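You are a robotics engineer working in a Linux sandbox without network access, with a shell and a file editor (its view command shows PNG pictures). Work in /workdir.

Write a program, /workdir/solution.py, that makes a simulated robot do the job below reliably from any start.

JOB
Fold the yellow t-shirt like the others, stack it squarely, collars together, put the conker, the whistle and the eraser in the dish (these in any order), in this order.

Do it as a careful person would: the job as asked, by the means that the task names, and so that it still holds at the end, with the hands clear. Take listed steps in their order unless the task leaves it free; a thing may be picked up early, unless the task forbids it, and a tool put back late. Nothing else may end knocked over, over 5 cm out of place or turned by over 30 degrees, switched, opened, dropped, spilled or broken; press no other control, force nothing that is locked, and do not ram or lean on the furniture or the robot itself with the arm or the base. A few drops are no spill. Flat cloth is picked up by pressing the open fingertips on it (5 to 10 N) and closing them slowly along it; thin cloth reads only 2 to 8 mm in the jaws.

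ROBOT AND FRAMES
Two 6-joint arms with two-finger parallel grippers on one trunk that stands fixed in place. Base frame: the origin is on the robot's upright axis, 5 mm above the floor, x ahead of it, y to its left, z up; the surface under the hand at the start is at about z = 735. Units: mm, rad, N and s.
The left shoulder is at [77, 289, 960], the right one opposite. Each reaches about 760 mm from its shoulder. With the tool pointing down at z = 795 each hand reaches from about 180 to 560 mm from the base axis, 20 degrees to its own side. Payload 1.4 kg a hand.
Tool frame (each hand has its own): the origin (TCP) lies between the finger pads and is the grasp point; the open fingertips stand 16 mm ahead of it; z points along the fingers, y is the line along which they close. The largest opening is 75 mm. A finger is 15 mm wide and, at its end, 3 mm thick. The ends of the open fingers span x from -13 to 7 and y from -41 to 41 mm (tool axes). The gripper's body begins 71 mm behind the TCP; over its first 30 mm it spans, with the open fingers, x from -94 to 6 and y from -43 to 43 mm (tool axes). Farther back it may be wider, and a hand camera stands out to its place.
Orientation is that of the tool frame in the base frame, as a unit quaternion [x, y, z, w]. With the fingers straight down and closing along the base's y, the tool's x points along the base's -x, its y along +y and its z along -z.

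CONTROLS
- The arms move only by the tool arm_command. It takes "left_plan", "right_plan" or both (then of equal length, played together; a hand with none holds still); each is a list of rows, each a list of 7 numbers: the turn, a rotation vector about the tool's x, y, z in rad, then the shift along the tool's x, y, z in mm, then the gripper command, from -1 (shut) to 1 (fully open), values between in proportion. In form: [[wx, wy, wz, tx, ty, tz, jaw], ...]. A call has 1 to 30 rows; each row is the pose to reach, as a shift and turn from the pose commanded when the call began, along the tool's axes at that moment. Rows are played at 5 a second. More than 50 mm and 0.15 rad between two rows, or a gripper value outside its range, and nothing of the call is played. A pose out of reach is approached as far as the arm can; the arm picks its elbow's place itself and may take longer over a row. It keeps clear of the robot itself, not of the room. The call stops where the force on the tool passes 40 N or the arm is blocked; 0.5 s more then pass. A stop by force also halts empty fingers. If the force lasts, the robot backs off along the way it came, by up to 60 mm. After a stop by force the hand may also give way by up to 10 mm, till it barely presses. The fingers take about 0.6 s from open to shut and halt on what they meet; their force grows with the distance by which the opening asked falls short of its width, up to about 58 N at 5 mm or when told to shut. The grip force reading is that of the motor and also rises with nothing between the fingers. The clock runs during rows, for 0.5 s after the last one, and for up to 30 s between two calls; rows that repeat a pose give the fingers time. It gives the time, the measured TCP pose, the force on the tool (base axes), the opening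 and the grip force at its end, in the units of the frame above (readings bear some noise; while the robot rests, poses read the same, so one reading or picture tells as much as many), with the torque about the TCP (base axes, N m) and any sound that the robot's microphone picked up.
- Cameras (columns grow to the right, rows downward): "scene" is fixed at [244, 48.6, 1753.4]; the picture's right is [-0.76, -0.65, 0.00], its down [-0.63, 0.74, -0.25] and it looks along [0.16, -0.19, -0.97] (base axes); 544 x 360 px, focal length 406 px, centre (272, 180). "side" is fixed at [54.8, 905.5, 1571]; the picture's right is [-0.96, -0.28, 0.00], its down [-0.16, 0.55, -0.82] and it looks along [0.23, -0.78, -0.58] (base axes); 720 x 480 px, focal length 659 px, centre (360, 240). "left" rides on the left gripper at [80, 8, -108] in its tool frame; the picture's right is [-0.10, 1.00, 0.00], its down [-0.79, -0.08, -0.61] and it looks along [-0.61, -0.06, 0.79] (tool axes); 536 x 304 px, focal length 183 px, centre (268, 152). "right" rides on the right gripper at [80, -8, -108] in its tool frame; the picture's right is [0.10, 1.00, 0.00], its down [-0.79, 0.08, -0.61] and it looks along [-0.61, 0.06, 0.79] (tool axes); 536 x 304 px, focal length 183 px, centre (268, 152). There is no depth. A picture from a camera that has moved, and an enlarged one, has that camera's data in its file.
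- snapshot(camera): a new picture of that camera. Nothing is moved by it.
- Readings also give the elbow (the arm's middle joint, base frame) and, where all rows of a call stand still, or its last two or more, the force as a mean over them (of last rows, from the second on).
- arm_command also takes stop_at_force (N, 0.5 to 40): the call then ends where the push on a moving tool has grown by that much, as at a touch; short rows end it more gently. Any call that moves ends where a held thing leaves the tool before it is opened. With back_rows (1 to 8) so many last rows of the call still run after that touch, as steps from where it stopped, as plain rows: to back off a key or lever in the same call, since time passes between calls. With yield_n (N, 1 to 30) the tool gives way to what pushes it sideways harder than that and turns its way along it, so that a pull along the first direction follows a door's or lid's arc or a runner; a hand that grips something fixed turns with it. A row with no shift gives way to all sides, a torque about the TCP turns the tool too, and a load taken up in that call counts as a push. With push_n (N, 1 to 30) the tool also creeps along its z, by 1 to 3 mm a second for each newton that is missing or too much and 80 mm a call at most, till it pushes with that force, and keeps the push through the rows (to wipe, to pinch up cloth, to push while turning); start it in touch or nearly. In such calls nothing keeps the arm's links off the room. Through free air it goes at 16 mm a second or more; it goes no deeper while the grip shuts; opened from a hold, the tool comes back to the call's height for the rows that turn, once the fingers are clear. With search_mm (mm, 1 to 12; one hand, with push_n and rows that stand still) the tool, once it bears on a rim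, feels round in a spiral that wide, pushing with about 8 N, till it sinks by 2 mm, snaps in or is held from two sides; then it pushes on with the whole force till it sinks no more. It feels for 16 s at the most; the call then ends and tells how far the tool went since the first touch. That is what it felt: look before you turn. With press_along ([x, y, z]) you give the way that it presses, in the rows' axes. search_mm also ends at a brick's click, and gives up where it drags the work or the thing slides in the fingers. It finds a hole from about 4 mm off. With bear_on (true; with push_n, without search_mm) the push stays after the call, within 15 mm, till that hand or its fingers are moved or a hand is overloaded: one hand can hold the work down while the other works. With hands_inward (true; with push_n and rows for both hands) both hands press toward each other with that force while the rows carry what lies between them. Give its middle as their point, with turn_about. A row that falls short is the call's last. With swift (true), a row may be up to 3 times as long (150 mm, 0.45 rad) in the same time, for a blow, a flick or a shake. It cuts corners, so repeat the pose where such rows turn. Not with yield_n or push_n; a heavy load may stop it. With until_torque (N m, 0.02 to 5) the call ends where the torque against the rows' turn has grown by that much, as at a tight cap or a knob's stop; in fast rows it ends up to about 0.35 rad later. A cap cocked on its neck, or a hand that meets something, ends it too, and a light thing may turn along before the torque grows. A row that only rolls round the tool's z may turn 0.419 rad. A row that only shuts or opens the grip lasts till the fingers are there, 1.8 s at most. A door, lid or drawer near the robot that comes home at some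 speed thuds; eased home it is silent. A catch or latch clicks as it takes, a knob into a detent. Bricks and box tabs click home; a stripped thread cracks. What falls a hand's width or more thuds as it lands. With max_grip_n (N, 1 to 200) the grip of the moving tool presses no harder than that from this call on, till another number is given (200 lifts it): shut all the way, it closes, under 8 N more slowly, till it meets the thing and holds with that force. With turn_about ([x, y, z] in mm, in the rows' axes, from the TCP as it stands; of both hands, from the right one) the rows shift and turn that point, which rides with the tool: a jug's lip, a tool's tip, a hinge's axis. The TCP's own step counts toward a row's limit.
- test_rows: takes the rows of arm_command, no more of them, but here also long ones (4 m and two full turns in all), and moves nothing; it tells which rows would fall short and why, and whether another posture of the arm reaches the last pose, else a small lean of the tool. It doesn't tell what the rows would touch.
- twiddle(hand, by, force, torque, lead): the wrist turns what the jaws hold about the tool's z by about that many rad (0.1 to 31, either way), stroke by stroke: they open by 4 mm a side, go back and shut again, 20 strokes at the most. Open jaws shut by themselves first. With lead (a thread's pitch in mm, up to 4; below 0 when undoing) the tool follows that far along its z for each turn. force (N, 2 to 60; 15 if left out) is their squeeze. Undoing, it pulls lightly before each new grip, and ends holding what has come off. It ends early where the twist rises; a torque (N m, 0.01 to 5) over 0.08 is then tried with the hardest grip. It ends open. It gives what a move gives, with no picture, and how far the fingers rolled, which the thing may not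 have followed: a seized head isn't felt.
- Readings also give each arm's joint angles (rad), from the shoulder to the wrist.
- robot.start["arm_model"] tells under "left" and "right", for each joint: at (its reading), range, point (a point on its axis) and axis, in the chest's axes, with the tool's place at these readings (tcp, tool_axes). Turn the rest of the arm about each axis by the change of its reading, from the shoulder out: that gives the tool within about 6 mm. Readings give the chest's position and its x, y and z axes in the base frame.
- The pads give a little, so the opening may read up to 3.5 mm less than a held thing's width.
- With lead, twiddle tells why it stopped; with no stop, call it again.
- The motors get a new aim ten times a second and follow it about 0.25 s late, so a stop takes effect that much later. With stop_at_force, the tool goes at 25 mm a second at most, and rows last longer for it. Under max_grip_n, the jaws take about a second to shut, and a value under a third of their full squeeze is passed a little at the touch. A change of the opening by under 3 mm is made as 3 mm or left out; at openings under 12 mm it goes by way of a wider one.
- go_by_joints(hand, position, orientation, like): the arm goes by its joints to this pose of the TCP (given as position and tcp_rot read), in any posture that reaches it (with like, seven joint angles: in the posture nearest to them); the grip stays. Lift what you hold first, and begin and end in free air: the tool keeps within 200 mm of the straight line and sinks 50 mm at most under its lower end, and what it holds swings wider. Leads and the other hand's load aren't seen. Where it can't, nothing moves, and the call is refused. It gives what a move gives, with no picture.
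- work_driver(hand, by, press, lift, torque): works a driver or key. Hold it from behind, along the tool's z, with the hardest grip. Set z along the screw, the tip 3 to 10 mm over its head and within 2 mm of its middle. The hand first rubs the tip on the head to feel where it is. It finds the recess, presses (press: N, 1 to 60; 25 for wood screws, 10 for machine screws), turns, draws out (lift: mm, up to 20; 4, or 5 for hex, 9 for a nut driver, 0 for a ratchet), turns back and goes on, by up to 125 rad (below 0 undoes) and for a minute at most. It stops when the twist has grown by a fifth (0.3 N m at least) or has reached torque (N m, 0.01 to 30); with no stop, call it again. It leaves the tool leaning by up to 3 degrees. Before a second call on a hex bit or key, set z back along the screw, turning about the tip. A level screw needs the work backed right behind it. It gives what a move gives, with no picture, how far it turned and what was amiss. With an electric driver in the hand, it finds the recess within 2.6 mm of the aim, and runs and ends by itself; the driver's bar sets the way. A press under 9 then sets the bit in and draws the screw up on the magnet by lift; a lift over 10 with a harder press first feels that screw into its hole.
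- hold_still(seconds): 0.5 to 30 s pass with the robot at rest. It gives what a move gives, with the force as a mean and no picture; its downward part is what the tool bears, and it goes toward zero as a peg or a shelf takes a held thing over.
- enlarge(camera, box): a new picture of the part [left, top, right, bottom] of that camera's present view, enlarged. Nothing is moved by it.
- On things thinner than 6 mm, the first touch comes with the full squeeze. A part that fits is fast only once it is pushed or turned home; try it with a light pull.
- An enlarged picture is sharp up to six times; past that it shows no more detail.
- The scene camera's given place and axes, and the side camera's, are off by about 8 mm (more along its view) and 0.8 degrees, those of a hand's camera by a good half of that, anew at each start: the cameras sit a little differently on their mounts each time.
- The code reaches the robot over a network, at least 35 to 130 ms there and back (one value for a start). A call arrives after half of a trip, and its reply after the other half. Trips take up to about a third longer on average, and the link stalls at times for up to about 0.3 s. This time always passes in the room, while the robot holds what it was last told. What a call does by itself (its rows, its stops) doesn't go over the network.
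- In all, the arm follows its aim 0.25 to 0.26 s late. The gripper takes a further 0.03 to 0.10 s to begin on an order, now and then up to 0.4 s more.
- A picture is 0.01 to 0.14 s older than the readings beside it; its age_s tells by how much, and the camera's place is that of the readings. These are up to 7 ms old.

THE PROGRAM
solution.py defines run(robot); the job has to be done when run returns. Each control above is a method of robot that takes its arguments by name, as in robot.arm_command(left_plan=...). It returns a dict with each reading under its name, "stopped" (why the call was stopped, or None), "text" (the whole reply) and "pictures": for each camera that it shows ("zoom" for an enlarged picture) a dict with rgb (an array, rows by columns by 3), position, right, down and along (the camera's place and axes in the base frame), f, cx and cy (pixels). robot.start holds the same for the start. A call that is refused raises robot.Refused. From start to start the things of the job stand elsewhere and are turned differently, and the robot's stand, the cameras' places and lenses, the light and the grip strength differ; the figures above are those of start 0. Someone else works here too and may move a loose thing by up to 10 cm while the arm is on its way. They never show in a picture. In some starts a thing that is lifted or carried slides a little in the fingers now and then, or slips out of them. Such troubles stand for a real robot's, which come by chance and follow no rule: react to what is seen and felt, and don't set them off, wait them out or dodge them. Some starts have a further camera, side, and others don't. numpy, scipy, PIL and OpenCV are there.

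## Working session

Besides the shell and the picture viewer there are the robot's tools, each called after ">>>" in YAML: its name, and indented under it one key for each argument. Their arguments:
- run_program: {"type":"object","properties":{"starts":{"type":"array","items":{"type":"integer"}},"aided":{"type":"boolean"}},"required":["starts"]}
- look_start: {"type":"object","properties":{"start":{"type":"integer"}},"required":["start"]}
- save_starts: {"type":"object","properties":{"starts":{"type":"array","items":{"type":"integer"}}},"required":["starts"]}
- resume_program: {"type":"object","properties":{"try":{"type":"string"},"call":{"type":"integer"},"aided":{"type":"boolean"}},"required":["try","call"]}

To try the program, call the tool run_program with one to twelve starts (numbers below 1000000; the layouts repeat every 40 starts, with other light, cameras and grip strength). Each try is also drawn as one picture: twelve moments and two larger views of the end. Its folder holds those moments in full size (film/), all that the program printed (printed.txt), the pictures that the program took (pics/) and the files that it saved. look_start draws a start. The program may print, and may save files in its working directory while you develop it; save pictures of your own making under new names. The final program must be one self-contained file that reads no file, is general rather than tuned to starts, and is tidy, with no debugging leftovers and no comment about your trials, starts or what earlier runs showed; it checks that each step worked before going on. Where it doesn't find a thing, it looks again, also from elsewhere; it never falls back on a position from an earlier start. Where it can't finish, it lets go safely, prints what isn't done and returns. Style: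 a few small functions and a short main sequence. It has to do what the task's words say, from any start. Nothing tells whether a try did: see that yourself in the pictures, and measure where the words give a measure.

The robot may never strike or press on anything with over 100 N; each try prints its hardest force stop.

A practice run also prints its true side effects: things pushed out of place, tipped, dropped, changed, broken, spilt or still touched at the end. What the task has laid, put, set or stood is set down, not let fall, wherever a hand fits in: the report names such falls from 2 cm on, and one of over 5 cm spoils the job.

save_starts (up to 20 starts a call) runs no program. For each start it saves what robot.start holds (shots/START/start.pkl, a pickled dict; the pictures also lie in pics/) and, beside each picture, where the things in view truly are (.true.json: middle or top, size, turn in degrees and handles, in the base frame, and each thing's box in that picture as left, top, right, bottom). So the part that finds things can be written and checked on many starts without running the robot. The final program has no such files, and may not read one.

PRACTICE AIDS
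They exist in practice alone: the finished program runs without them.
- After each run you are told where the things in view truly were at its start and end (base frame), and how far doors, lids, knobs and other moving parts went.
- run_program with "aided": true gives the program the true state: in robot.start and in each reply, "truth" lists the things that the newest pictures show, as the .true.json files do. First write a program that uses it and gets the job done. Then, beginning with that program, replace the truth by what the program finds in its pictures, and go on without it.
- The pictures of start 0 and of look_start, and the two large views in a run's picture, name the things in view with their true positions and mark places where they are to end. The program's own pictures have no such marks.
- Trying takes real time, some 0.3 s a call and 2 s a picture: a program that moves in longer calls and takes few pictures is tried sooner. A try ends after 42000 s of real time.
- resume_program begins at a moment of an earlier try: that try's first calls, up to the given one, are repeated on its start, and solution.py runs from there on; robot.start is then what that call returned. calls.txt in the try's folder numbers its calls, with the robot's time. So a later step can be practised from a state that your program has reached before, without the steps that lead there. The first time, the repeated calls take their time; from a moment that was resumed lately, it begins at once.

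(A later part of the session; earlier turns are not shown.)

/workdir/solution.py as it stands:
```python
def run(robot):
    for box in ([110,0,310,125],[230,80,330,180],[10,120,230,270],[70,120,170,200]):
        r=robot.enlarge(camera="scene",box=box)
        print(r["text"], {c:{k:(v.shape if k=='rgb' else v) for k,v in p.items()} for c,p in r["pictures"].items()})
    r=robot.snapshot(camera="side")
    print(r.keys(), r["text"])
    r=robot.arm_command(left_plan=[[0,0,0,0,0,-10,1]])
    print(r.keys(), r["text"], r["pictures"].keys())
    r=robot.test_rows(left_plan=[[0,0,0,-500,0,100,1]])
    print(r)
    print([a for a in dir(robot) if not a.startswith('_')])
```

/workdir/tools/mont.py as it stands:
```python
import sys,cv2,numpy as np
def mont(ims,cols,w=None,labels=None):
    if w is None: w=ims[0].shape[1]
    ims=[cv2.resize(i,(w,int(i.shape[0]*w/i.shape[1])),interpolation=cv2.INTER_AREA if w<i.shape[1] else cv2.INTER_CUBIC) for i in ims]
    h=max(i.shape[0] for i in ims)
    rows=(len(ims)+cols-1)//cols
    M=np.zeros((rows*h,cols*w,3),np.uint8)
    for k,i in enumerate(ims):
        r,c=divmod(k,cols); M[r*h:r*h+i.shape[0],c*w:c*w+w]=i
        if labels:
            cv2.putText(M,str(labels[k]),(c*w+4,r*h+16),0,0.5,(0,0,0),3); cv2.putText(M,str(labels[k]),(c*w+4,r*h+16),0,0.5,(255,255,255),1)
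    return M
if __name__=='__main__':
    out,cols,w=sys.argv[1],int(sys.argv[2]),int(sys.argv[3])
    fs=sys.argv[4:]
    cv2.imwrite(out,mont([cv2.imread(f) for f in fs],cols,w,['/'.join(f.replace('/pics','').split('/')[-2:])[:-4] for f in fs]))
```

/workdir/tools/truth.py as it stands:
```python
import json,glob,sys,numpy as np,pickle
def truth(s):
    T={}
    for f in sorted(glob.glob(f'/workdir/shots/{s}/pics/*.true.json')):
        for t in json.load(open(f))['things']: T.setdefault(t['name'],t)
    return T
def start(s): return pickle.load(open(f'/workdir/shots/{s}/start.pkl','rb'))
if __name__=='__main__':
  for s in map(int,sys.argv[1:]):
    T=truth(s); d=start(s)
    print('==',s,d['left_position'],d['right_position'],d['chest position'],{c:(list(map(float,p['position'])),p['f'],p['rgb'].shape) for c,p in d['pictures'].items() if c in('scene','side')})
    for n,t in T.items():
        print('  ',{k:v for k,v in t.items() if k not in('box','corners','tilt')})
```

View /workdir/view/a.png

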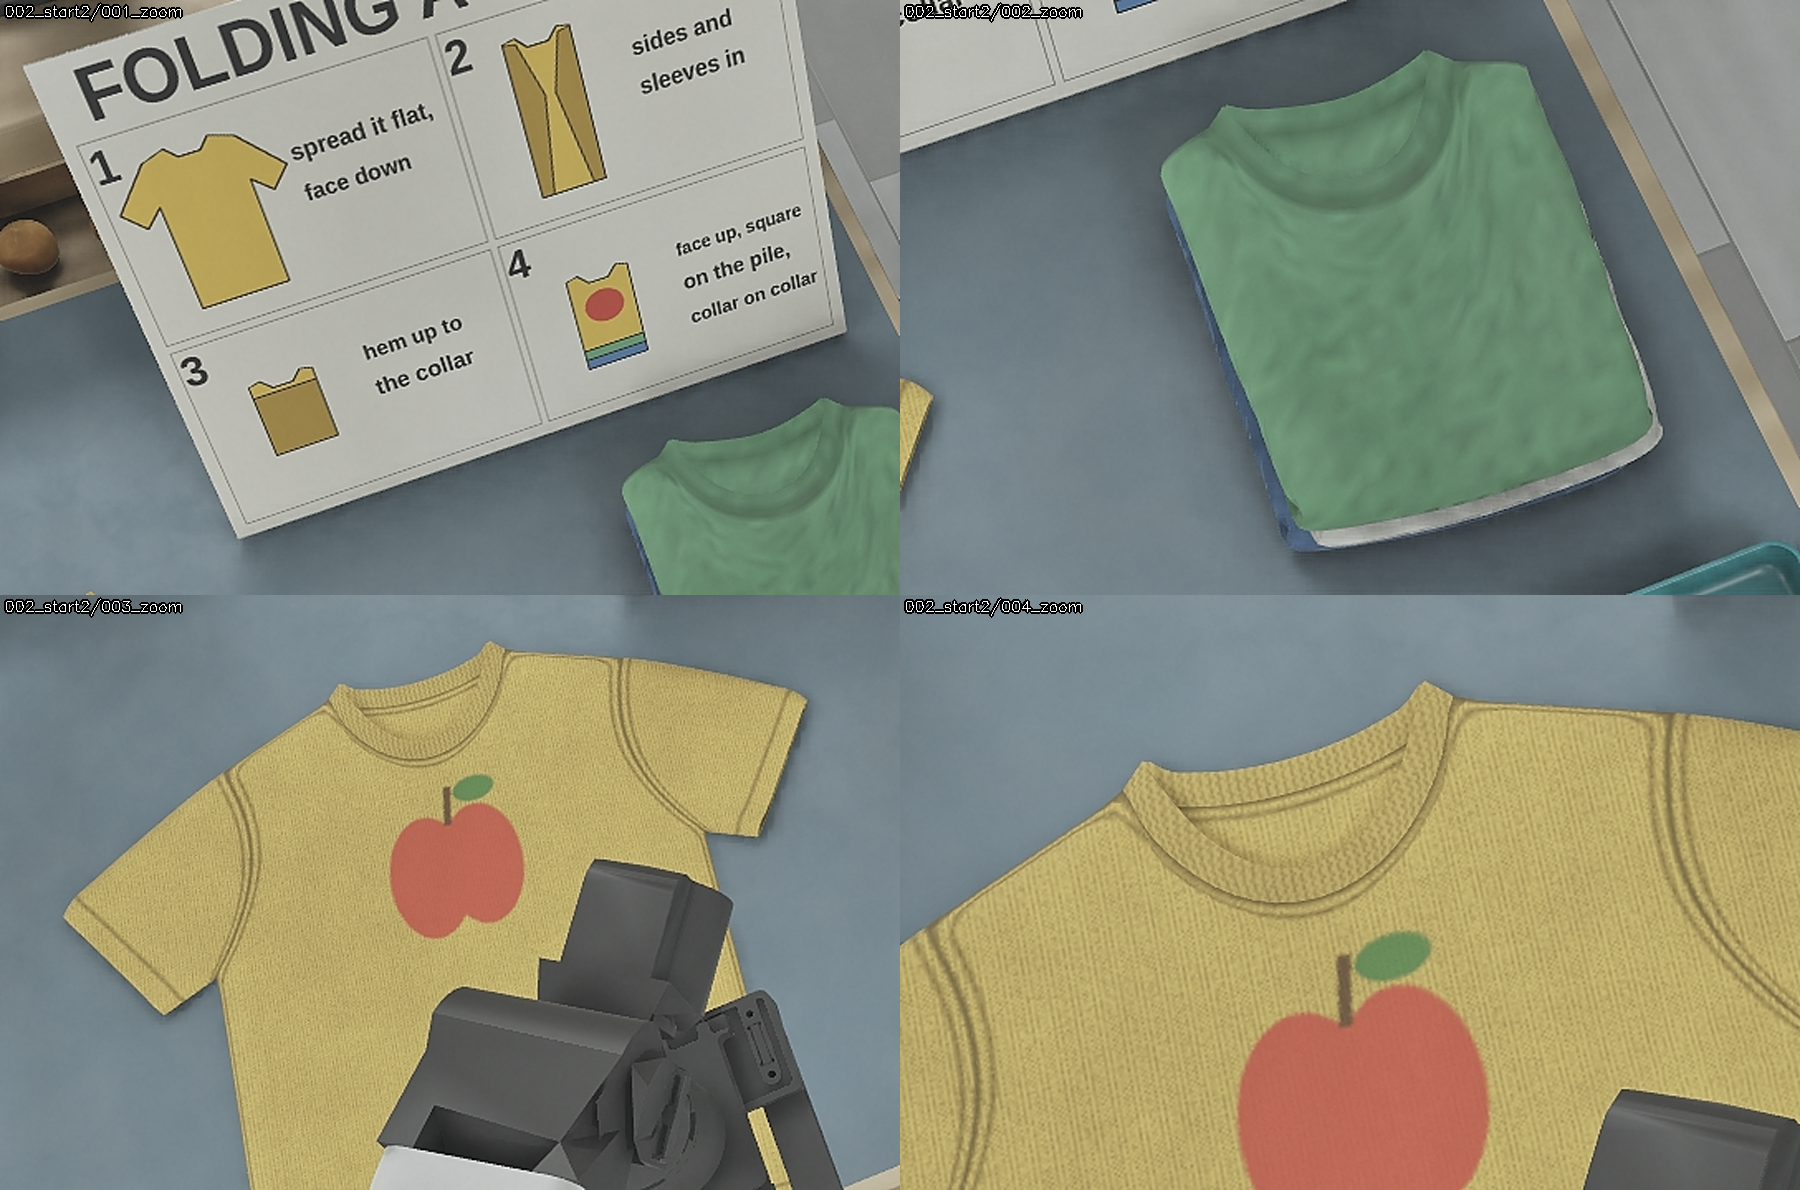

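```bash
cd /workdir; which gcc g++ cc clang; python3 -c "import matplotlib" ; python3 -c "import numba"; cat > tools/ortho.py <<'E'
import numpy as np,cv2,json
def load(f):
    c=json.load(open(f[:-4]+'.json')); c['rgb']=cv2.imread(f)[:,:,::-1]
    for k in('position','right','down','along'): c[k]=np.array(c[k])
    return c
def proj(c,P):
    d=np.asarray(P,float)-c['position']; z=d@c['along']
    return np.stack([c['cx']+c['f']*(d@c['right'])/z,c['cy']+c['f']*(d@c['down'])/z],-1)
def ortho(c,z,x0=100,x1=1100,y0=-500,y1=1000,s=2.):
    xs=np.arange(x1,x0,-s); ys=np.arange(y1,y0,-s)
    X,Y=np.meshgrid(xs,ys,indexing='ij')
    uv=proj(c,np.stack([X,Y,np.full_like(X,z)],-1)).astype(np.float32)-0.5
    return cv2.remap(np.ascontiguousarray(c['rgb'][:,:,::-1]),uv[...,0],uv[...,1],cv2.INTER_LINEAR)
def grid(im,x0=100,x1=1100,y0=-500,y1=1000,s=2.,step=100):
    o=im.copy()
    for x in range(int(np.ceil(x0/step)*step),int(x1)+1,step):
        cv2.line(o,(0,int((x1-x)/s)),(im.shape[1],int((x1-x)/s)),(255,255,255),1)
    for y in range(int(np.ceil(y0/step)*step),int(y1)+1,step):
        cv2.line(o,(int((y1-y)/s),0),(int((y1-y)/s),im.shape[0]),(255,255,255),1)
    o=cv2.addWeighted(o,0.25,im,0.75,0)
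    for x in range(int(np.ceil(x0/step)*step),int(x1)+1,step): cv2.putText(o,str(x),(2,int((x1-x)/s)-2),0,0.35,(0,255,255),1)
    for y in range(int(np.ceil(y0/step)*step),int(y1)+1,step): cv2.putText(o,str(y),(int((y1-y)/s)+2,im.shape[0]-3),0,0.35,(0,255,255),1)
    return o
E
cat > /tmp/a.py <<'E'
import sys; sys.path.insert(0,'/workdir/tools')
from ortho import *; from truth import *; from mont import mont
ims=[];S=[1,2,4,6,13,14,16,19,7]
for s in S:
    T=truth(s); z=T['conker']['foot_top_z'][0]
    im=grid(ortho(start(s)['pictures']['scene'],z))
    for y in(300,-300):
        cv2.circle(im,(int((1000-y)/2),int((1100-60)/2)),340,(0,0,255),1)
        cv2.circle(im,(int((1000-y)/2),int((1100-60)/2)),245,(0,255,0),1)
    ims.append(im)
cv2.imwrite('/workdir/view/a.png',mont(ims,3,660,S))
E
python3 /tmp/a.py
```

```text
which: no gcc in (/usr/local/sbin:/usr/local/bin:/usr/sbin:/usr/bin:/sbin:/bin)
which: no g++ in (/usr/local/sbin:/usr/local/bin:/usr/sbin:/usr/bin:/sbin:/bin)
which: no cc in (/usr/local/sbin:/usr/local/bin:/usr/sbin:/usr/bin:/sbin:/bin)
which: no clang in (/usr/local/sbin:/usr/local/bin:/usr/sbin:/usr/bin:/sbin:/bin)
Traceback (most recent call last):
  File "<string>", line 1, in <module>
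    import matplotlib
ModuleNotFoundError: No module named 'matplotlib'
Traceback (most recent call last):
  File "<string>", line 1, in <module>
    import numba
ModuleNotFoundError: No module named 'numba'
```

View /workdir/view/a.png

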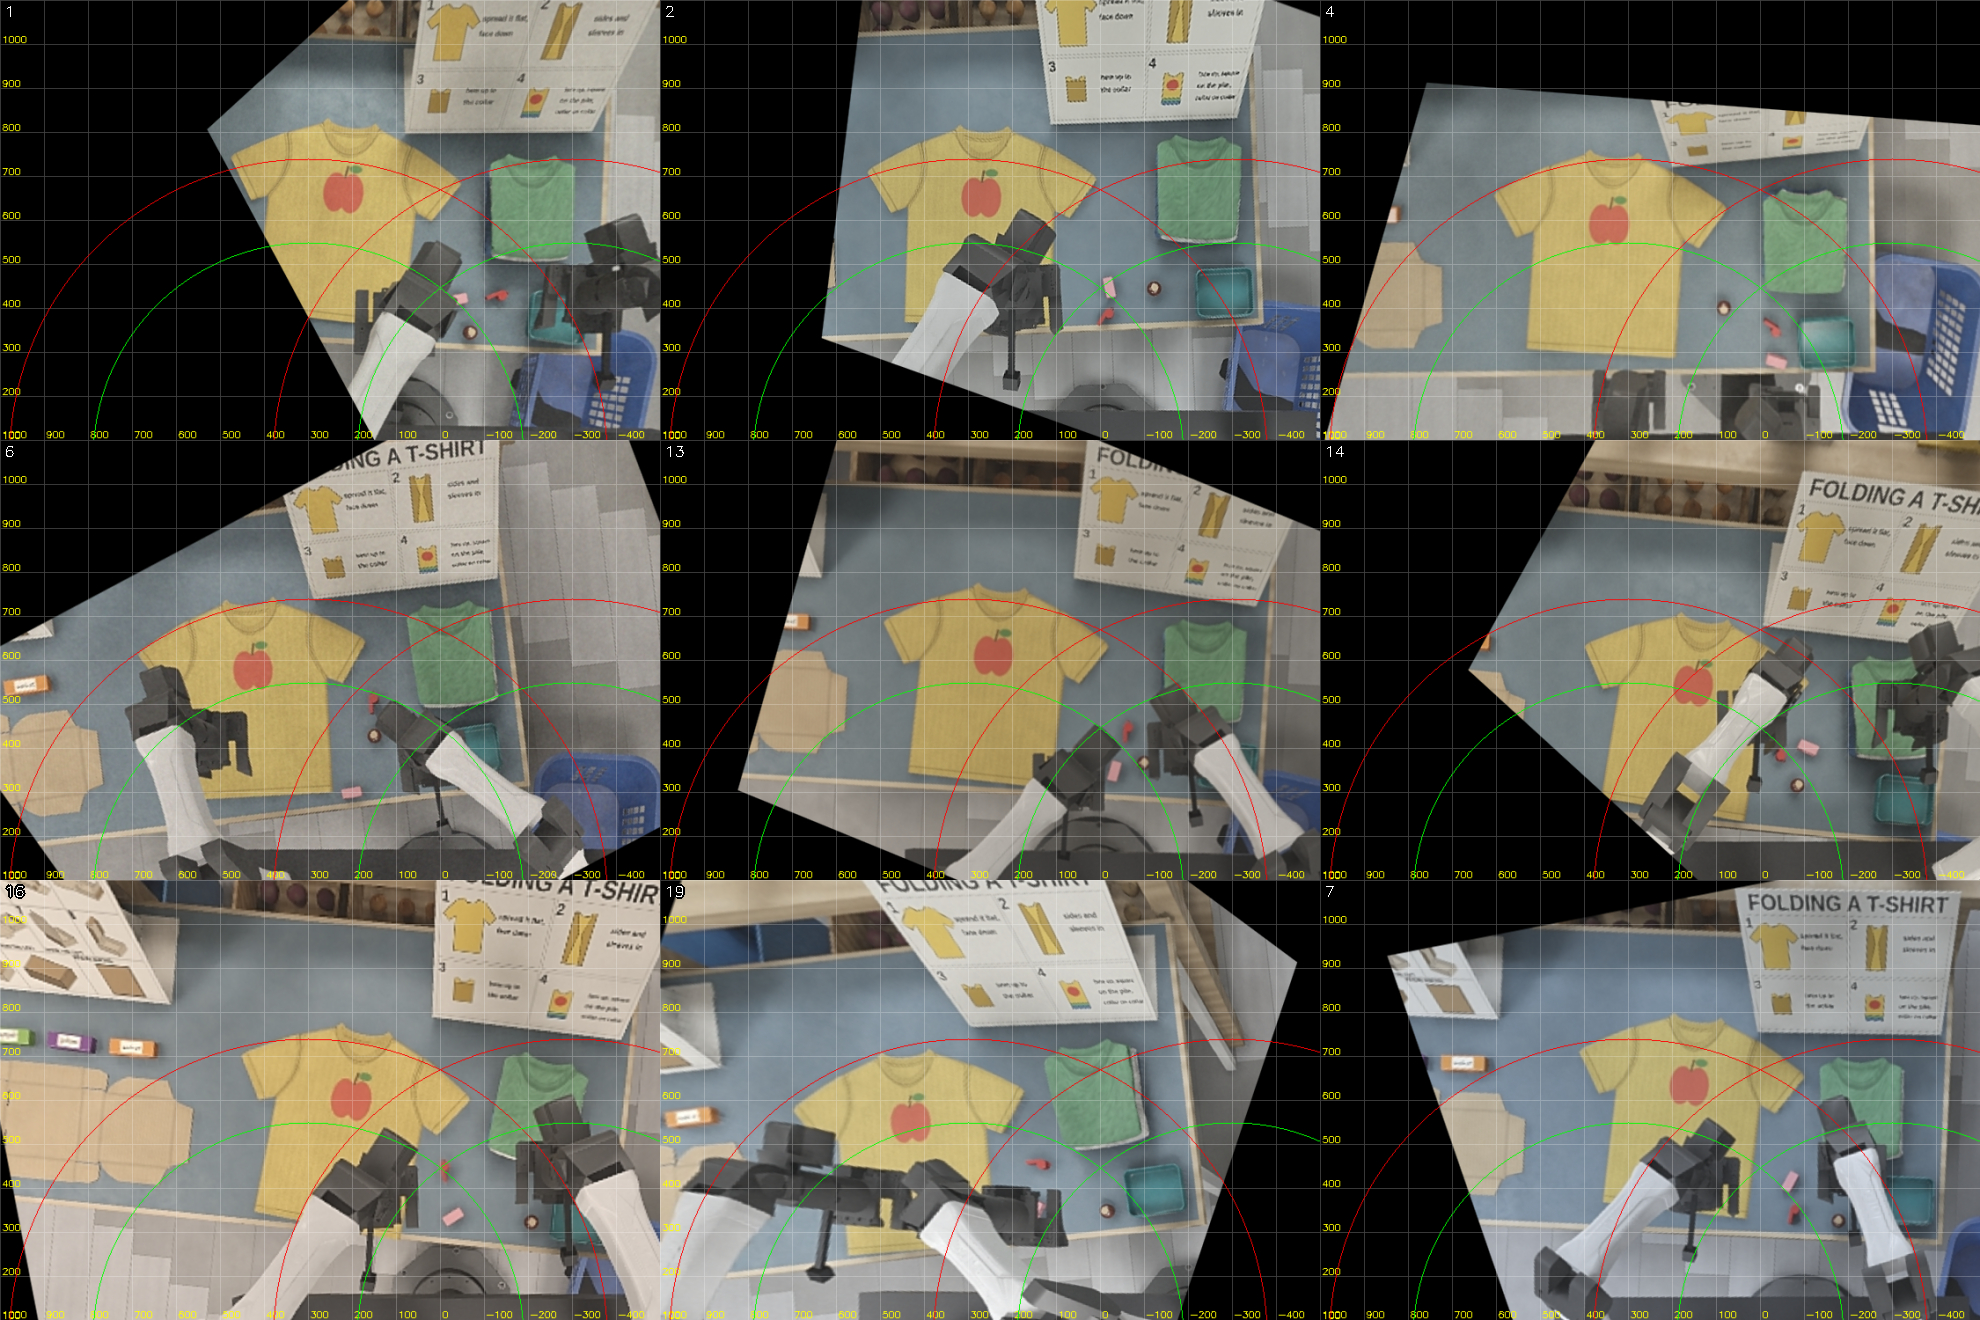

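```bash
cd /workdir; cat > /tmp/a.py <<'E'
import sys; sys.path.insert(0,'/workdir/tools')
from truth import *
from scipy.spatial.transform import Rotation as R
np.set_printoptions(precision=2,suppress=True,linewidth=150)
def fk(m,q):
    Rm=np.eye(3);t=np.zeros(3);out=[]
    for i in range(7):
        a=np.array(m['axis'][i]);p=np.array(m['point'][i])
        out.append((Rm@p+t,Rm@a))
        if not a.any(): continue
        r=R.from_rotvec(a/np.linalg.norm(a)*(q[i]-m['at'][i])).as_matrix()
        t=t+Rm@(p-r@p);Rm=Rm@r
    return out,Rm@m['tcp']+t,Rm@np.array(m['tool_axes']).T
for s in(0,5):
  for h in('left','right'):
    m=start(s)['arm_model'][h]
    o,p,Rm=fk(m,[0,0,0,np.pi/2,0,np.pi/2,0])
    print(h)
    for a,b in o: print(a,b)
    print(p,Rm.T)
E
python3 /tmp/a.py; python3 tools/mont.py view/a.png 3 660 $(for i in 1 2 4 5 7 8 14 15 16; do echo shots/$i/pics/000_side.png; done)
```

```text
left
[ 60.  300.  -40.9] [ 0.  0. -1.]
[ 79.97 299.99   0.  ] [-0.  1.  0.]
[ 79.97 299.99   0.  ] [0. 0. 0.]
[ 80.05 299.95 264.02] [-0.  1.  0.]
[324.96 300.01 323.99] [-0.  1. -0.]
[398.96 300.01 363.59] [0. 0. 1.]
[434.27 300.04 324.04] [-1. -0.  0.]
[565.26 300.04 279.96] [[-0. -0. -1.]
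 [-0.  1. -0.]
 [ 1.  0. -0.]]
right
[  60.  -300.   -40.9] [0. 0. 1.]
[  80.01 -299.93   -0.  ] [-0.  1.  0.]
[  80.01 -299.93   -0.  ] [0. 0. 0.]
[  80.03 -300.01  264.01] [-0.  1. -0.]
[ 324.97 -299.94  323.96] [-0.  1. -0.]
[ 398.93 -300.    363.47] [ 0.  0. -1.]
[ 434.19 -299.99  323.96] [1. 0. 0.]
[ 565.21 -299.94  279.98] [[ 0. -0. -1.]
 [ 0.  1. -0.]
 [ 1.  0.  0.]]
left
[ 60.  300.  -40.9] [ 0.  0. -1.]
[ 80.   300.01   0.  ] [-0.  1.  0.]
[ 80.   300.01   0.  ] [0. 0. 0.]
[ 80.04 299.96 264.04] [-0.  1. -0.]
[324.98 299.98 323.95] [-0.  1.  0.]
[398.96 300.05 363.51] [-0. -0.  1.]
[434.28 300.   324.03] [-1. -0. -0.]
[565.26 300.04 280.07] [[ 0.  0. -1.]
 [-0.  1.  0.]
 [ 1.  0.  0.]]
right
[  60.  -300.   -40.9] [0. 0. 1.]
[  80.03 -300.01    0.  ] [-0.  1.  0.]
[  80.03 -300.01    0.  ] [0. 0. 0.]
[  79.98 -300.01  264.02] [-0.  1.  0.]
[ 325.05 -299.92  323.96] [-0.  1.  0.]
[ 399.03 -300.02  363.43] [-0. -0. -1.]
[ 434.36 -299.93  323.88] [ 1.  0. -0.]
[ 565.32 -300.01  279.81] [[-0.  0. -1.]
 [-0.  1.  0.]
 [ 1.  0. -0.]]
```

View /workdir/view/a.png

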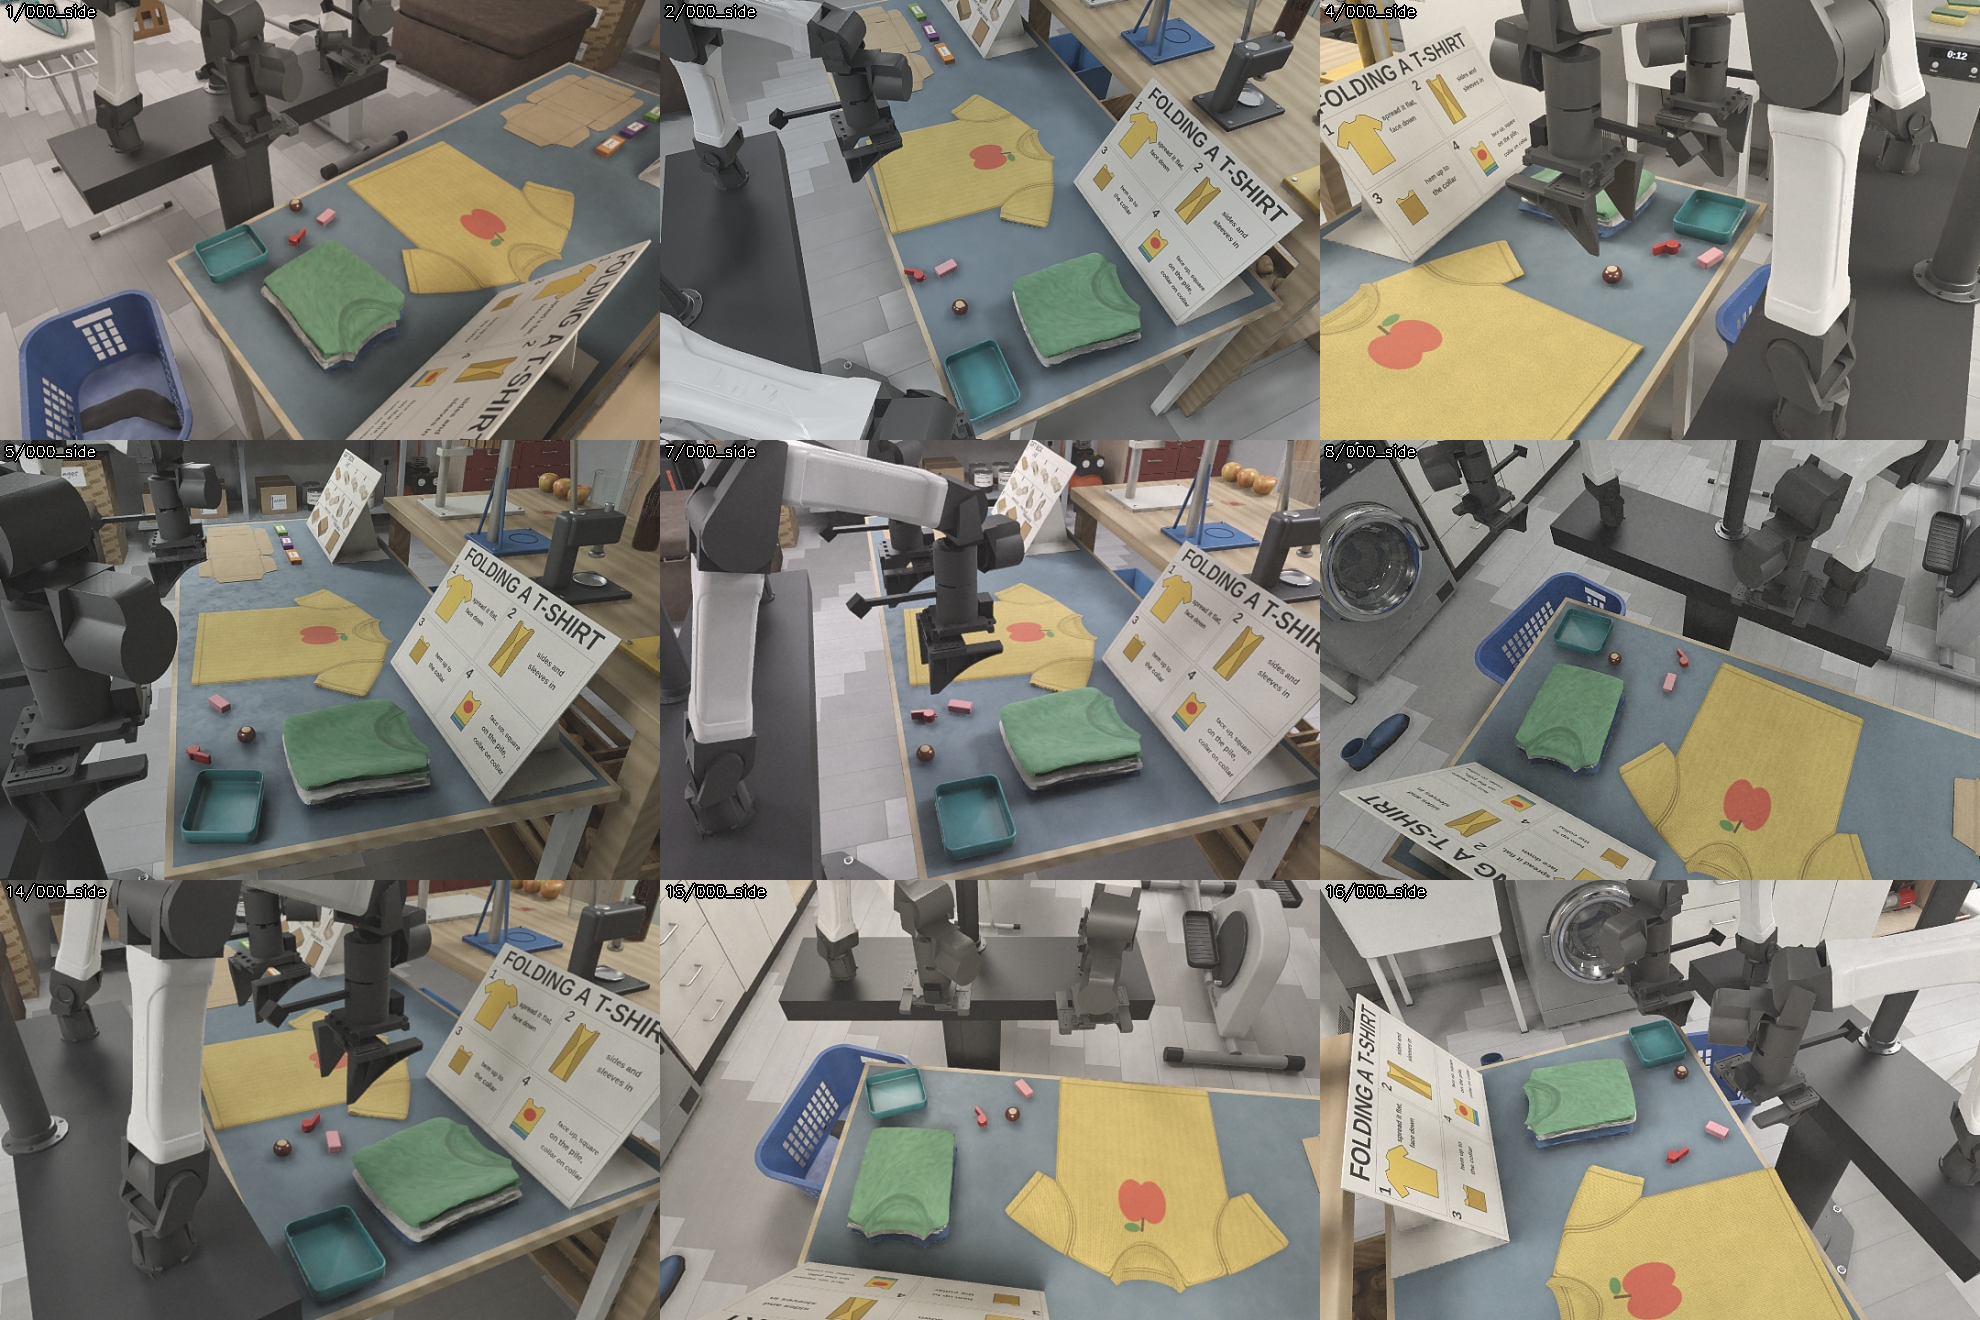

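```bash
cd /workdir; mkdir -p dev; cat > dev/lib0.py <<'E'
import time, pickle
import numpy as np, cv2
from scipy.spatial.transform import Rotation as Rot
np.set_printoptions(precision=1, suppress=True, linewidth=200)
HANDS=("left","right")
MOUNT={"left":np.array([60.,300.,960.]),"right":np.array([60.,-300.,960.])}
DOWN=np.diag([-1.,1.,-1.])
def rv(v): return Rot.from_rotvec(v).as_matrix()
def ori(yaw=0.,tilt=0.,roll=0.):
    """yaw: heading of the gripper's back (deg); tilt: fingers lean toward the heading"""
    return rv([0,0,np.radians(yaw)])@rv([0,-np.radians(tilt),0])@rv([np.radians(roll),0,0])@DOWN
def ik(h,p,R):
    W=np.asarray(p)-166.3*R[:,2]-44*R[:,0]-MOUNT[h]
    az=np.arctan2(W[1],W[0]); r=np.array([np.cos(az),np.sin(az),0]); n=np.array([-r[1],r[0],0])
    z=R[:,2]; side=np.arcsin(np.clip(z@n,-1,1)); pitch=np.arctan2(z@r,z[2])
    if pitch<-1: pitch+=2*np.pi
    u=np.hypot(W[0],W[1])-20-74*np.sin(pitch); v=W[2]-74*np.cos(pitch)
    d=np.hypot(u,v); a,b=264.,252.2
    e=np.arccos(np.clip((d*d-a*a-b*b)/(2*a*b),-1,1))
    q2=np.arctan2(u,v)-np.arctan2(b*np.sin(e),a+b*np.cos(e)); q4=e+0.2402; q5=pitch-q2-q4
    x0=np.cos(pitch)*r-np.sin(pitch)*np.array([0,0,1.])
    roll=np.arctan2(np.cross(x0,R[:,0])@z,x0@R[:,0])
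    s=-1 if h=="left" else 1
    return np.array([s*az,q2,0,q4,q5,np.pi/2-s*side,s*roll]),d
def okpose(h,p,R,dmax=505):
    q,d=ik(h,p,R)
    return d<dmax and -1.5<q[1]<2.0 and q[3]<3.0 and abs(q[4])<1.5 and 0.1<q[5]<3.04 and abs(q[6])<2.0
def proj(c,P):
    d=np.asarray(P,float)-c['position']; z=d@c['along']
    return np.stack([c['cx']+c['f']*(d@c['right'])/z,c['cy']+c['f']*(d@c['down'])/z],-1)
class Bot:
    def __init__(s,robot):
        s.robot=robot; s.r=robot.start; s.t0=time.time(); s.cams={}
        if 'left_position' not in s.r: s.r=robot.hold_still(seconds=0.5)
        s.cmd={h:s.pose(h) for h in HANDS}
        s.jaw={h:(s.r[h+'_finger_gap'] if s.r[h+'_grasp_force']<10 else 0) for h in HANDS}
        s.cams.update(robot.start.get('pictures',{}))
    def pose(s,h): return np.array(s.r[h+'_position']),Rot.from_quat(s.r[h+'_tcp_rot']).as_matrix()
    def truth(s):
        T={}
        for c in('scene','side'):
            for t in s.robot.snapshot(camera=c)['truth']: T[t['name']]=t
        return T
    def send(s,plans,**kw):
        args={}
        for h,rows in plans.items():
            p0,R0=s.cmd[h]
            args[h+'_plan']=[[*map(float,Rot.from_matrix(R0.T@R).as_rotvec()),*map(float,R0.T@(p-p0)),float(np.clip(j/37.5-1,-1,1))] for p,R,j in rows]
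        s.r=r=s.robot.arm_command(**args,**kw)
        for h,rows in plans.items():
            p,R,j=rows[-1]; m,Rm=s.pose(h)
            print(f"[{r['clock']:.1f} rt{time.time()-s.t0:.0f}] {h} n={len(rows)} cmd",p,"err",m-p,"rot",np.degrees(Rot.from_matrix(Rm@R.T).as_rotvec()),"F",r[h+'_ft_force'],"gap",r[h+'_finger_gap'],r[h+'_grasp_force'],kw or '',r['stopped'] or '')
            s.cmd[h]=(p,R); s.jaw[h]=j
            if r['stopped'] or 'push_n' in kw: s.cmd[h]=(m,R)
        ex={k:v for k,v in r.items() if not k.startswith(('left_','right_','chest','left joints','right joints')) and k not in('text','stopped','clock','truth','pictures')}
        if ex: print('   ',ex)
        return r
    def go(s,speed=150.,turn=0.6,hold=0,**kw):
        """left=[(p,R,jaw),...] waypoints; None keeps"""
        way={h:kw.pop(h) for h in HANDS if h in kw}
        way={h:(w if isinstance(w,list) else [w]) for h,w in way.items()}
        cur={h:(*s.cmd[h],s.jaw[h]) for h in way}; rows={h:[] for h in way}
        for k in range(len(next(iter(way.values())))):
            nxt={h:tuple(c if v is None else np.asarray(v,float) for v,c in zip(way[h][k],cur[h])) for h in way}
            w={h:Rot.from_matrix(nxt[h][1]@cur[h][1].T).as_rotvec() for h in way}
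            n=int(np.ceil(max(max(np.linalg.norm(nxt[h][0]-cur[h][0])/speed,np.linalg.norm(w[h])/turn,0.01) for h in way)*5))
            for h in way:
                for t in np.arange(1,n+1)/n:
                    rows[h].append((cur[h][0]+t*(nxt[h][0]-cur[h][0]),rv(t*w[h])@cur[h][1],cur[h][2]+t*(nxt[h][2]-cur[h][2])))
            cur=nxt
        for h in way: rows[h]+=[rows[h][-1]]*hold
        N=len(rows[h])
        for i in range(0,N,30):
            r=s.send({h:rows[h][i:i+30] for h in way},**kw)
            if r['stopped']: break
        return r
    def jaws(s,hands,gap,n=5,hold=1,**kw):
        return s.send({h:[(*s.cmd[h],s.jaw[h]+(gap-s.jaw[h])*min(1,(i+1)/n)) for i in range(n+hold)] for h in hands},**kw)
    def zoom(s,cam,P,rad):
        if cam not in s.cams: s.cams.update(s.robot.snapshot(camera=cam)['pictures'])
        c=s.cams[cam]; u,v=proj(c,P); r=rad*c['f']/((np.array(P)-c['position'])@c['along']); H,W=c['rgb'].shape[:2]
        box=[int(max(0,u-1.5*r)),int(max(0,v-r)),int(min(W,u+1.5*r)),int(min(H,v+r))]
        try: return s.robot.enlarge(camera=cam,box=box)
        except s.robot.Refused as e: print('zoom refused',e)
E
cat > dev/e1.py <<'E'
def run(robot):
    b=Bot(robot); zt=735
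    p=np.array([360,370,zt+60.])
    b.go(left=(p,ori(0),45),right=([300,-300,1000],None,None))
    b.go(left=(p-[0,0,60],None,None),speed=25,stop_at_force=6)
    print(b.r['text'])
    b.zoom('side',b.pose('left')[0],70)
    b.jaws(['left'],45,n=4,push_n=7)
    print(b.r['text'])
    b.jaws(['left'],0,n=10,hold=2,push_n=7)
    b.zoom('side',b.pose('left')[0],70)
    robot.snapshot(camera='left')
    b.go(left=(p+[0,0,30],None,None))
    b.zoom('side',b.pose('left')[0],120)
    robot.snapshot(camera='left')
    b.go(left=(p+[-20,-100,0],None,None))
    b.go(left=(p+[-25,-140,-35],None,None))
    robot.snapshot(camera='side')
    b.jaws(['left'],45)
    b.go(left=[(p+[-25,-140,100],None,None),([250,100,1000],None,None)])
    robot.snapshot(camera='side')
    print(time.time()-b.t0)
E
cat dev/lib0.py dev/e1.py > solution.py; python3 -c "
import sys; sys.path.insert(0,'tools')
from truth import *
from solution import *
d=start(0)
np.set_printoptions(precision=3)
for h in HANDS: print(ik(h,d[h+'_position'],Rot.from_quat(d[h+'_tcp_rot']).as_matrix()),d[h+'_joint angles'])
for z in (755,820,900,1000,1100,1200,1300):
  print(z,[(t,(lambda L:(min(L),max(L)) if L else None)([x for x in range(50,900,5) if okpose('left',[60+x,300,z],ori(0,t),510)])) for t in (-20,0,15,30,45,60,75,90)])
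"
```

```text
(array([0.571, 0.33 , 0.   , 1.564, 1.236, 1.586, 0.572]), np.float64(407.3213808290842)) [0.571, 0.33, 0.0, 1.564, 1.236, 1.587, 0.572]
(array([0.502, 0.212, 0.   , 1.485, 1.463, 1.558, 0.498]), np.float64(419.43491244353146)) [0.503, 0.211, 0.0, 1.485, 1.464, 1.559, 0.497]
755 [(-20, (50, 400)), (0, (70, 480)), (15, (135, 545)), (30, (200, 610)), (45, (260, 665)), (60, (330, 710)), (75, (470, 740)), (90, (590, 740))]
820 [(-20, (50, 380)), (0, (50, 475)), (15, (50, 535)), (30, (145, 600)), (45, (240, 665)), (60, (305, 715)), (75, (405, 745)), (90, (560, 760))]
900 [(-20, (50, 320)), (0, (50, 445)), (15, (50, 515)), (30, (50, 580)), (45, (120, 645)), (60, (185, 705)), (75, (330, 745)), (90, (480, 770))]
1000 [(-20, None), (0, (110, 335)), (15, (75, 460)), (30, (60, 530)), (45, (90, 605)), (60, (125, 675)), (75, (200, 725)), (90, (315, 760))]
1100 [(-20, None), (0, None), (15, None), (30, (135, 450)), (45, (90, 535)), (60, (125, 615)), (75, (150, 685)), (90, (190, 735))]
1200 [(-20, None), (0, None), (15, None), (30, None), (45, (185, 410)), (60, (125, 520)), (75, (150, 615)), (90, (170, 680))]
1300 [(-20, None), (0, None), (15, None), (30, None), (45, None), (60, (260, 310)), (75, (150, 490)), (90, (170, 595))]
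```

>>> run_program:
  starts: [0]
  aided: true

```text
start 0: the program ran to its end; ended at 23 s after 16 calls; force stops 0; side effects: none; picture: runs/003_start0/film.png
truly, at the start (base frame, mm): yellow t-shirt middle [524.0, 205.0, 737.0], its own corners (two of the hem, then the upper outer ends) [[325.0, 410.0, 737.0], [266.0, 82.0, 737.0], [592.0, -64.0, 738.0], [681.0, 433.0, 738.0]], the middle of its top edge [723.0, 169.0, 737.0], 100% lying open; conker middle [267.0, -93.0, 747.0], turned 78.0 degrees; finds dish top [281.0, -281.0, 739.0], turned -96.0 degrees; whistle middle [352.0, -82.0, 744.0], turned 168.0 degrees; eraser middle [427.0, -71.0, 743.0], turned -39.0 degrees; dish middle [281.0, -281.0, 749.0], turned -96.0 degrees; folded green t-shirt middle [486.0, -241.0, 787.0], turned -100.0 degrees; folded white t-shirt middle [488.0, -251.0, 766.0], turned -99.0 degrees; folded blue t-shirt middle [494.0, -248.0, 745.0], turned -102.0 degrees
truly, at the end (base frame, mm): yellow t-shirt middle [515.0, 212.0, 737.0], its own corners (two of the hem, then the upper outer ends) [[316.0, 411.0, 737.0], [261.0, 94.0, 737.0], [571.0, -53.0, 736.0], [672.0, 438.0, 737.0]], the middle of its top edge [713.0, 173.0, 737.0], 100% lying open; conker middle [267.0, -93.0, 747.0], turned 78.0 degrees; finds dish top [281.0, -281.0, 739.0], turned -96.0 degrees; whistle middle [352.0, -82.0, 744.0], turned 168.0 degrees; eraser middle [427.0, -71.0, 743.0], turned -39.0 degrees; dish middle [281.0, -281.0, 749.0], turned -96.0 degrees; folded green t-shirt middle [486.0, -241.0, 787.0], turned -100.0 degrees; folded white t-shirt middle [488.0, -251.0, 766.0], turned -99.0 degrees; folded blue t-shirt middle [494.0, -248.0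, 745.0], turned -102.0 degrees
grasp_force: 0.0
left_joint angles: [-0.197, 0.621, 0.0, 1.979, 0.531, 1.588, -0.194]
left_elbow: [230.0, 333.9, 1174.9]
right_position: [298.9, -296.1, 999.8]
right_tcp_rot: [-0.001, 1.0, 0.004, -0.017]
right_ft_force: [1.2, -0.5, -0.5]
right_moment: [0.01, -0.01, 0.03]
right_finger_gap: 75.0
right_grasp_force: 0.2
right_joint angles: [0.009, 0.075, 0.0, 1.677, 1.426, 1.562, 0.007]
right_elbow: [99.7, -300.0, 1222.8]
left joints allow a turn about the tool's z of: [1.92, -2.269]
chest position: [-0.0, -0.1, 960.0]
chest axes: [[1.0, 0.0, 0.0], [0.0, 1.0, 0.0], [0.0, 0.0, 1.0]]
stopped in row 11 (left hand): the force on the tool changed by as much as was asked; the commanded pose now lies on the row's line, as far along as the tool got
[7.5 rt60] left n=5 cmd [362.7 371.7 755.1] err [ 0.1  0.4 -1.5] rot [ 1.1 -0.5  0.2] F [-2.5, -0.8, 7.6] gap 45.1 0.1 {'push_n': 7} 
clock: 7.5
left_position: [362.8, 372.1, 753.6]
left_tcp_rot: [-0.002, 1.0, 0.01, 0.004]
left_ft_force: [-2.5, -0.8, 7.6]
left_mean force: [-1.3, -0.48, 6.03]
left_moment: [-0.13, 0.09, 0.01]
left_finger_gap: 45.1
left_grasp_force: 0.1
left_joint angles: [-0.197, 0.625, 0.0, 1.979, 0.525, 1.588, -0.194]
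left_elbow: [231.1, 333.9, 1174.1]
right_position: [299.0, -296.1, 999.8]
right_tcp_rot: [-0.001, 1.0, 0.004, -0.017]
right_ft_force: [0.1, 0.4, 0.6]
right_mean force: [0.43, 0.18, -0.07]
right_moment: [0.04, 0.04, 0.01]
right_finger_gap: 75.0
right_grasp_force: 0.1
right_joint angles: [0.009, 0.075, 0.0, 1.677, 1.426, 1.562, 0.007]
right_elbow: [99.7, -300.0, 1222.8]
left joints allow a turn about the tool's z of: [1.92, -2.269]
chest position: [-0.1, -0.2, 960.0]
chest axes: [[1.0, 0.0, 0.0001], [0.0, 1.0, 0.0001], [-0.0001, -0.0001, 1.0]]
[12.9 rt168] left n=12 cmd [362.8 372.1 753.6] err [ 1.3  1.1 -2.1] rot [ 1.3 -0.6 -0.1] F [-2.2, -1.3, 10.3] gap 0.0 44.8 {'push_n': 7} 
[14.3 rt189] left n=3 cmd [360. 370. 825.] err [ -7.5  -0.6 -21.9] rot [ 1.   0.5 -0.1] F [2.4, 0.3, -2.7] gap 0.0 44.9  
[15.9 rt191] left n=4 cmd [340. 270. 795.] err [ -0.1   1.2 -16.4] rot [ 0.9 -0.8 -0.1] F [0.8, 1.5, 1.9] gap 0.0 44.6  
[17.1 rt201] left n=2 cmd [335. 230. 760.] err [ 2.9  7.2 -8.1] rot [ 1.8 -1.3  0.1] F [-3.0, 3.3, 10.0] gap 0.0 44.6  
[19.6 rt255] left n=6 cmd [335. 230. 760.] err [ 2.1 11.6 -5.8] rot [ 3.4 -0.9 -0.2] F [0.2, 3.5, 12.2] gap 44.0 0.0  
[22.6 rt271] left n=12 cmd [ 250.  100. 1000.] err [ -0.9  -4.7 -23.7] rot [ 1.7 -0.7  0.1] F [-3.4, 3.5, -3.1] gap 44.4 0.2  
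271.84176301956177
```

```bash
cd /workdir; grep -E '^\[|^  ' runs/003_start0/printed.txt | head -5; python3 tools/mont.py view/a.png 3 660 $(ls runs/003_start0/pics/*.png | grep -v 000_)
```

```text
[2.8 rt2] left n=11 cmd [360. 370. 795.] err [-4.9 -1.3  1.8] rot [0.7 0.6 0.2] F [-4.6, -0.8, 1.3] gap 45.1 0.0  
[2.8 rt2] right n=11 cmd [ 300. -300. 1000.] err [-0.9  3.4 -0.4] rot [ 0.2  0.7 -0.1] F [1.4, 1.4, 0.8] gap 75.0 0.1  
[5.7 rt23] left n=12 cmd [360. 370. 735.] err [ 2.7  1.7 20.1] rot [ 1.1 -0.3  0.2] F [-0.2, 0.0, 1.0] gap 45.1 0.0 {'stop_at_force': 6} stopped in row 11 (left hand): the force on the tool changed by as much as was asked; the commanded pose now lies on the row's line, as far along as the tool got
    {'stopped in row 11 (left hand)': "the force on the tool changed by as much as was asked; the commanded pose now lies on the row's line, as far along as the tool got"}
[7.5 rt60] left n=5 cmd [362.7 371.7 755.1] err [ 0.1  0.4 -1.5] rot [ 1.1 -0.5  0.2] F [-2.5, -0.8, 7.6] gap 45.1 0.1 {'push_n': 7} 
```

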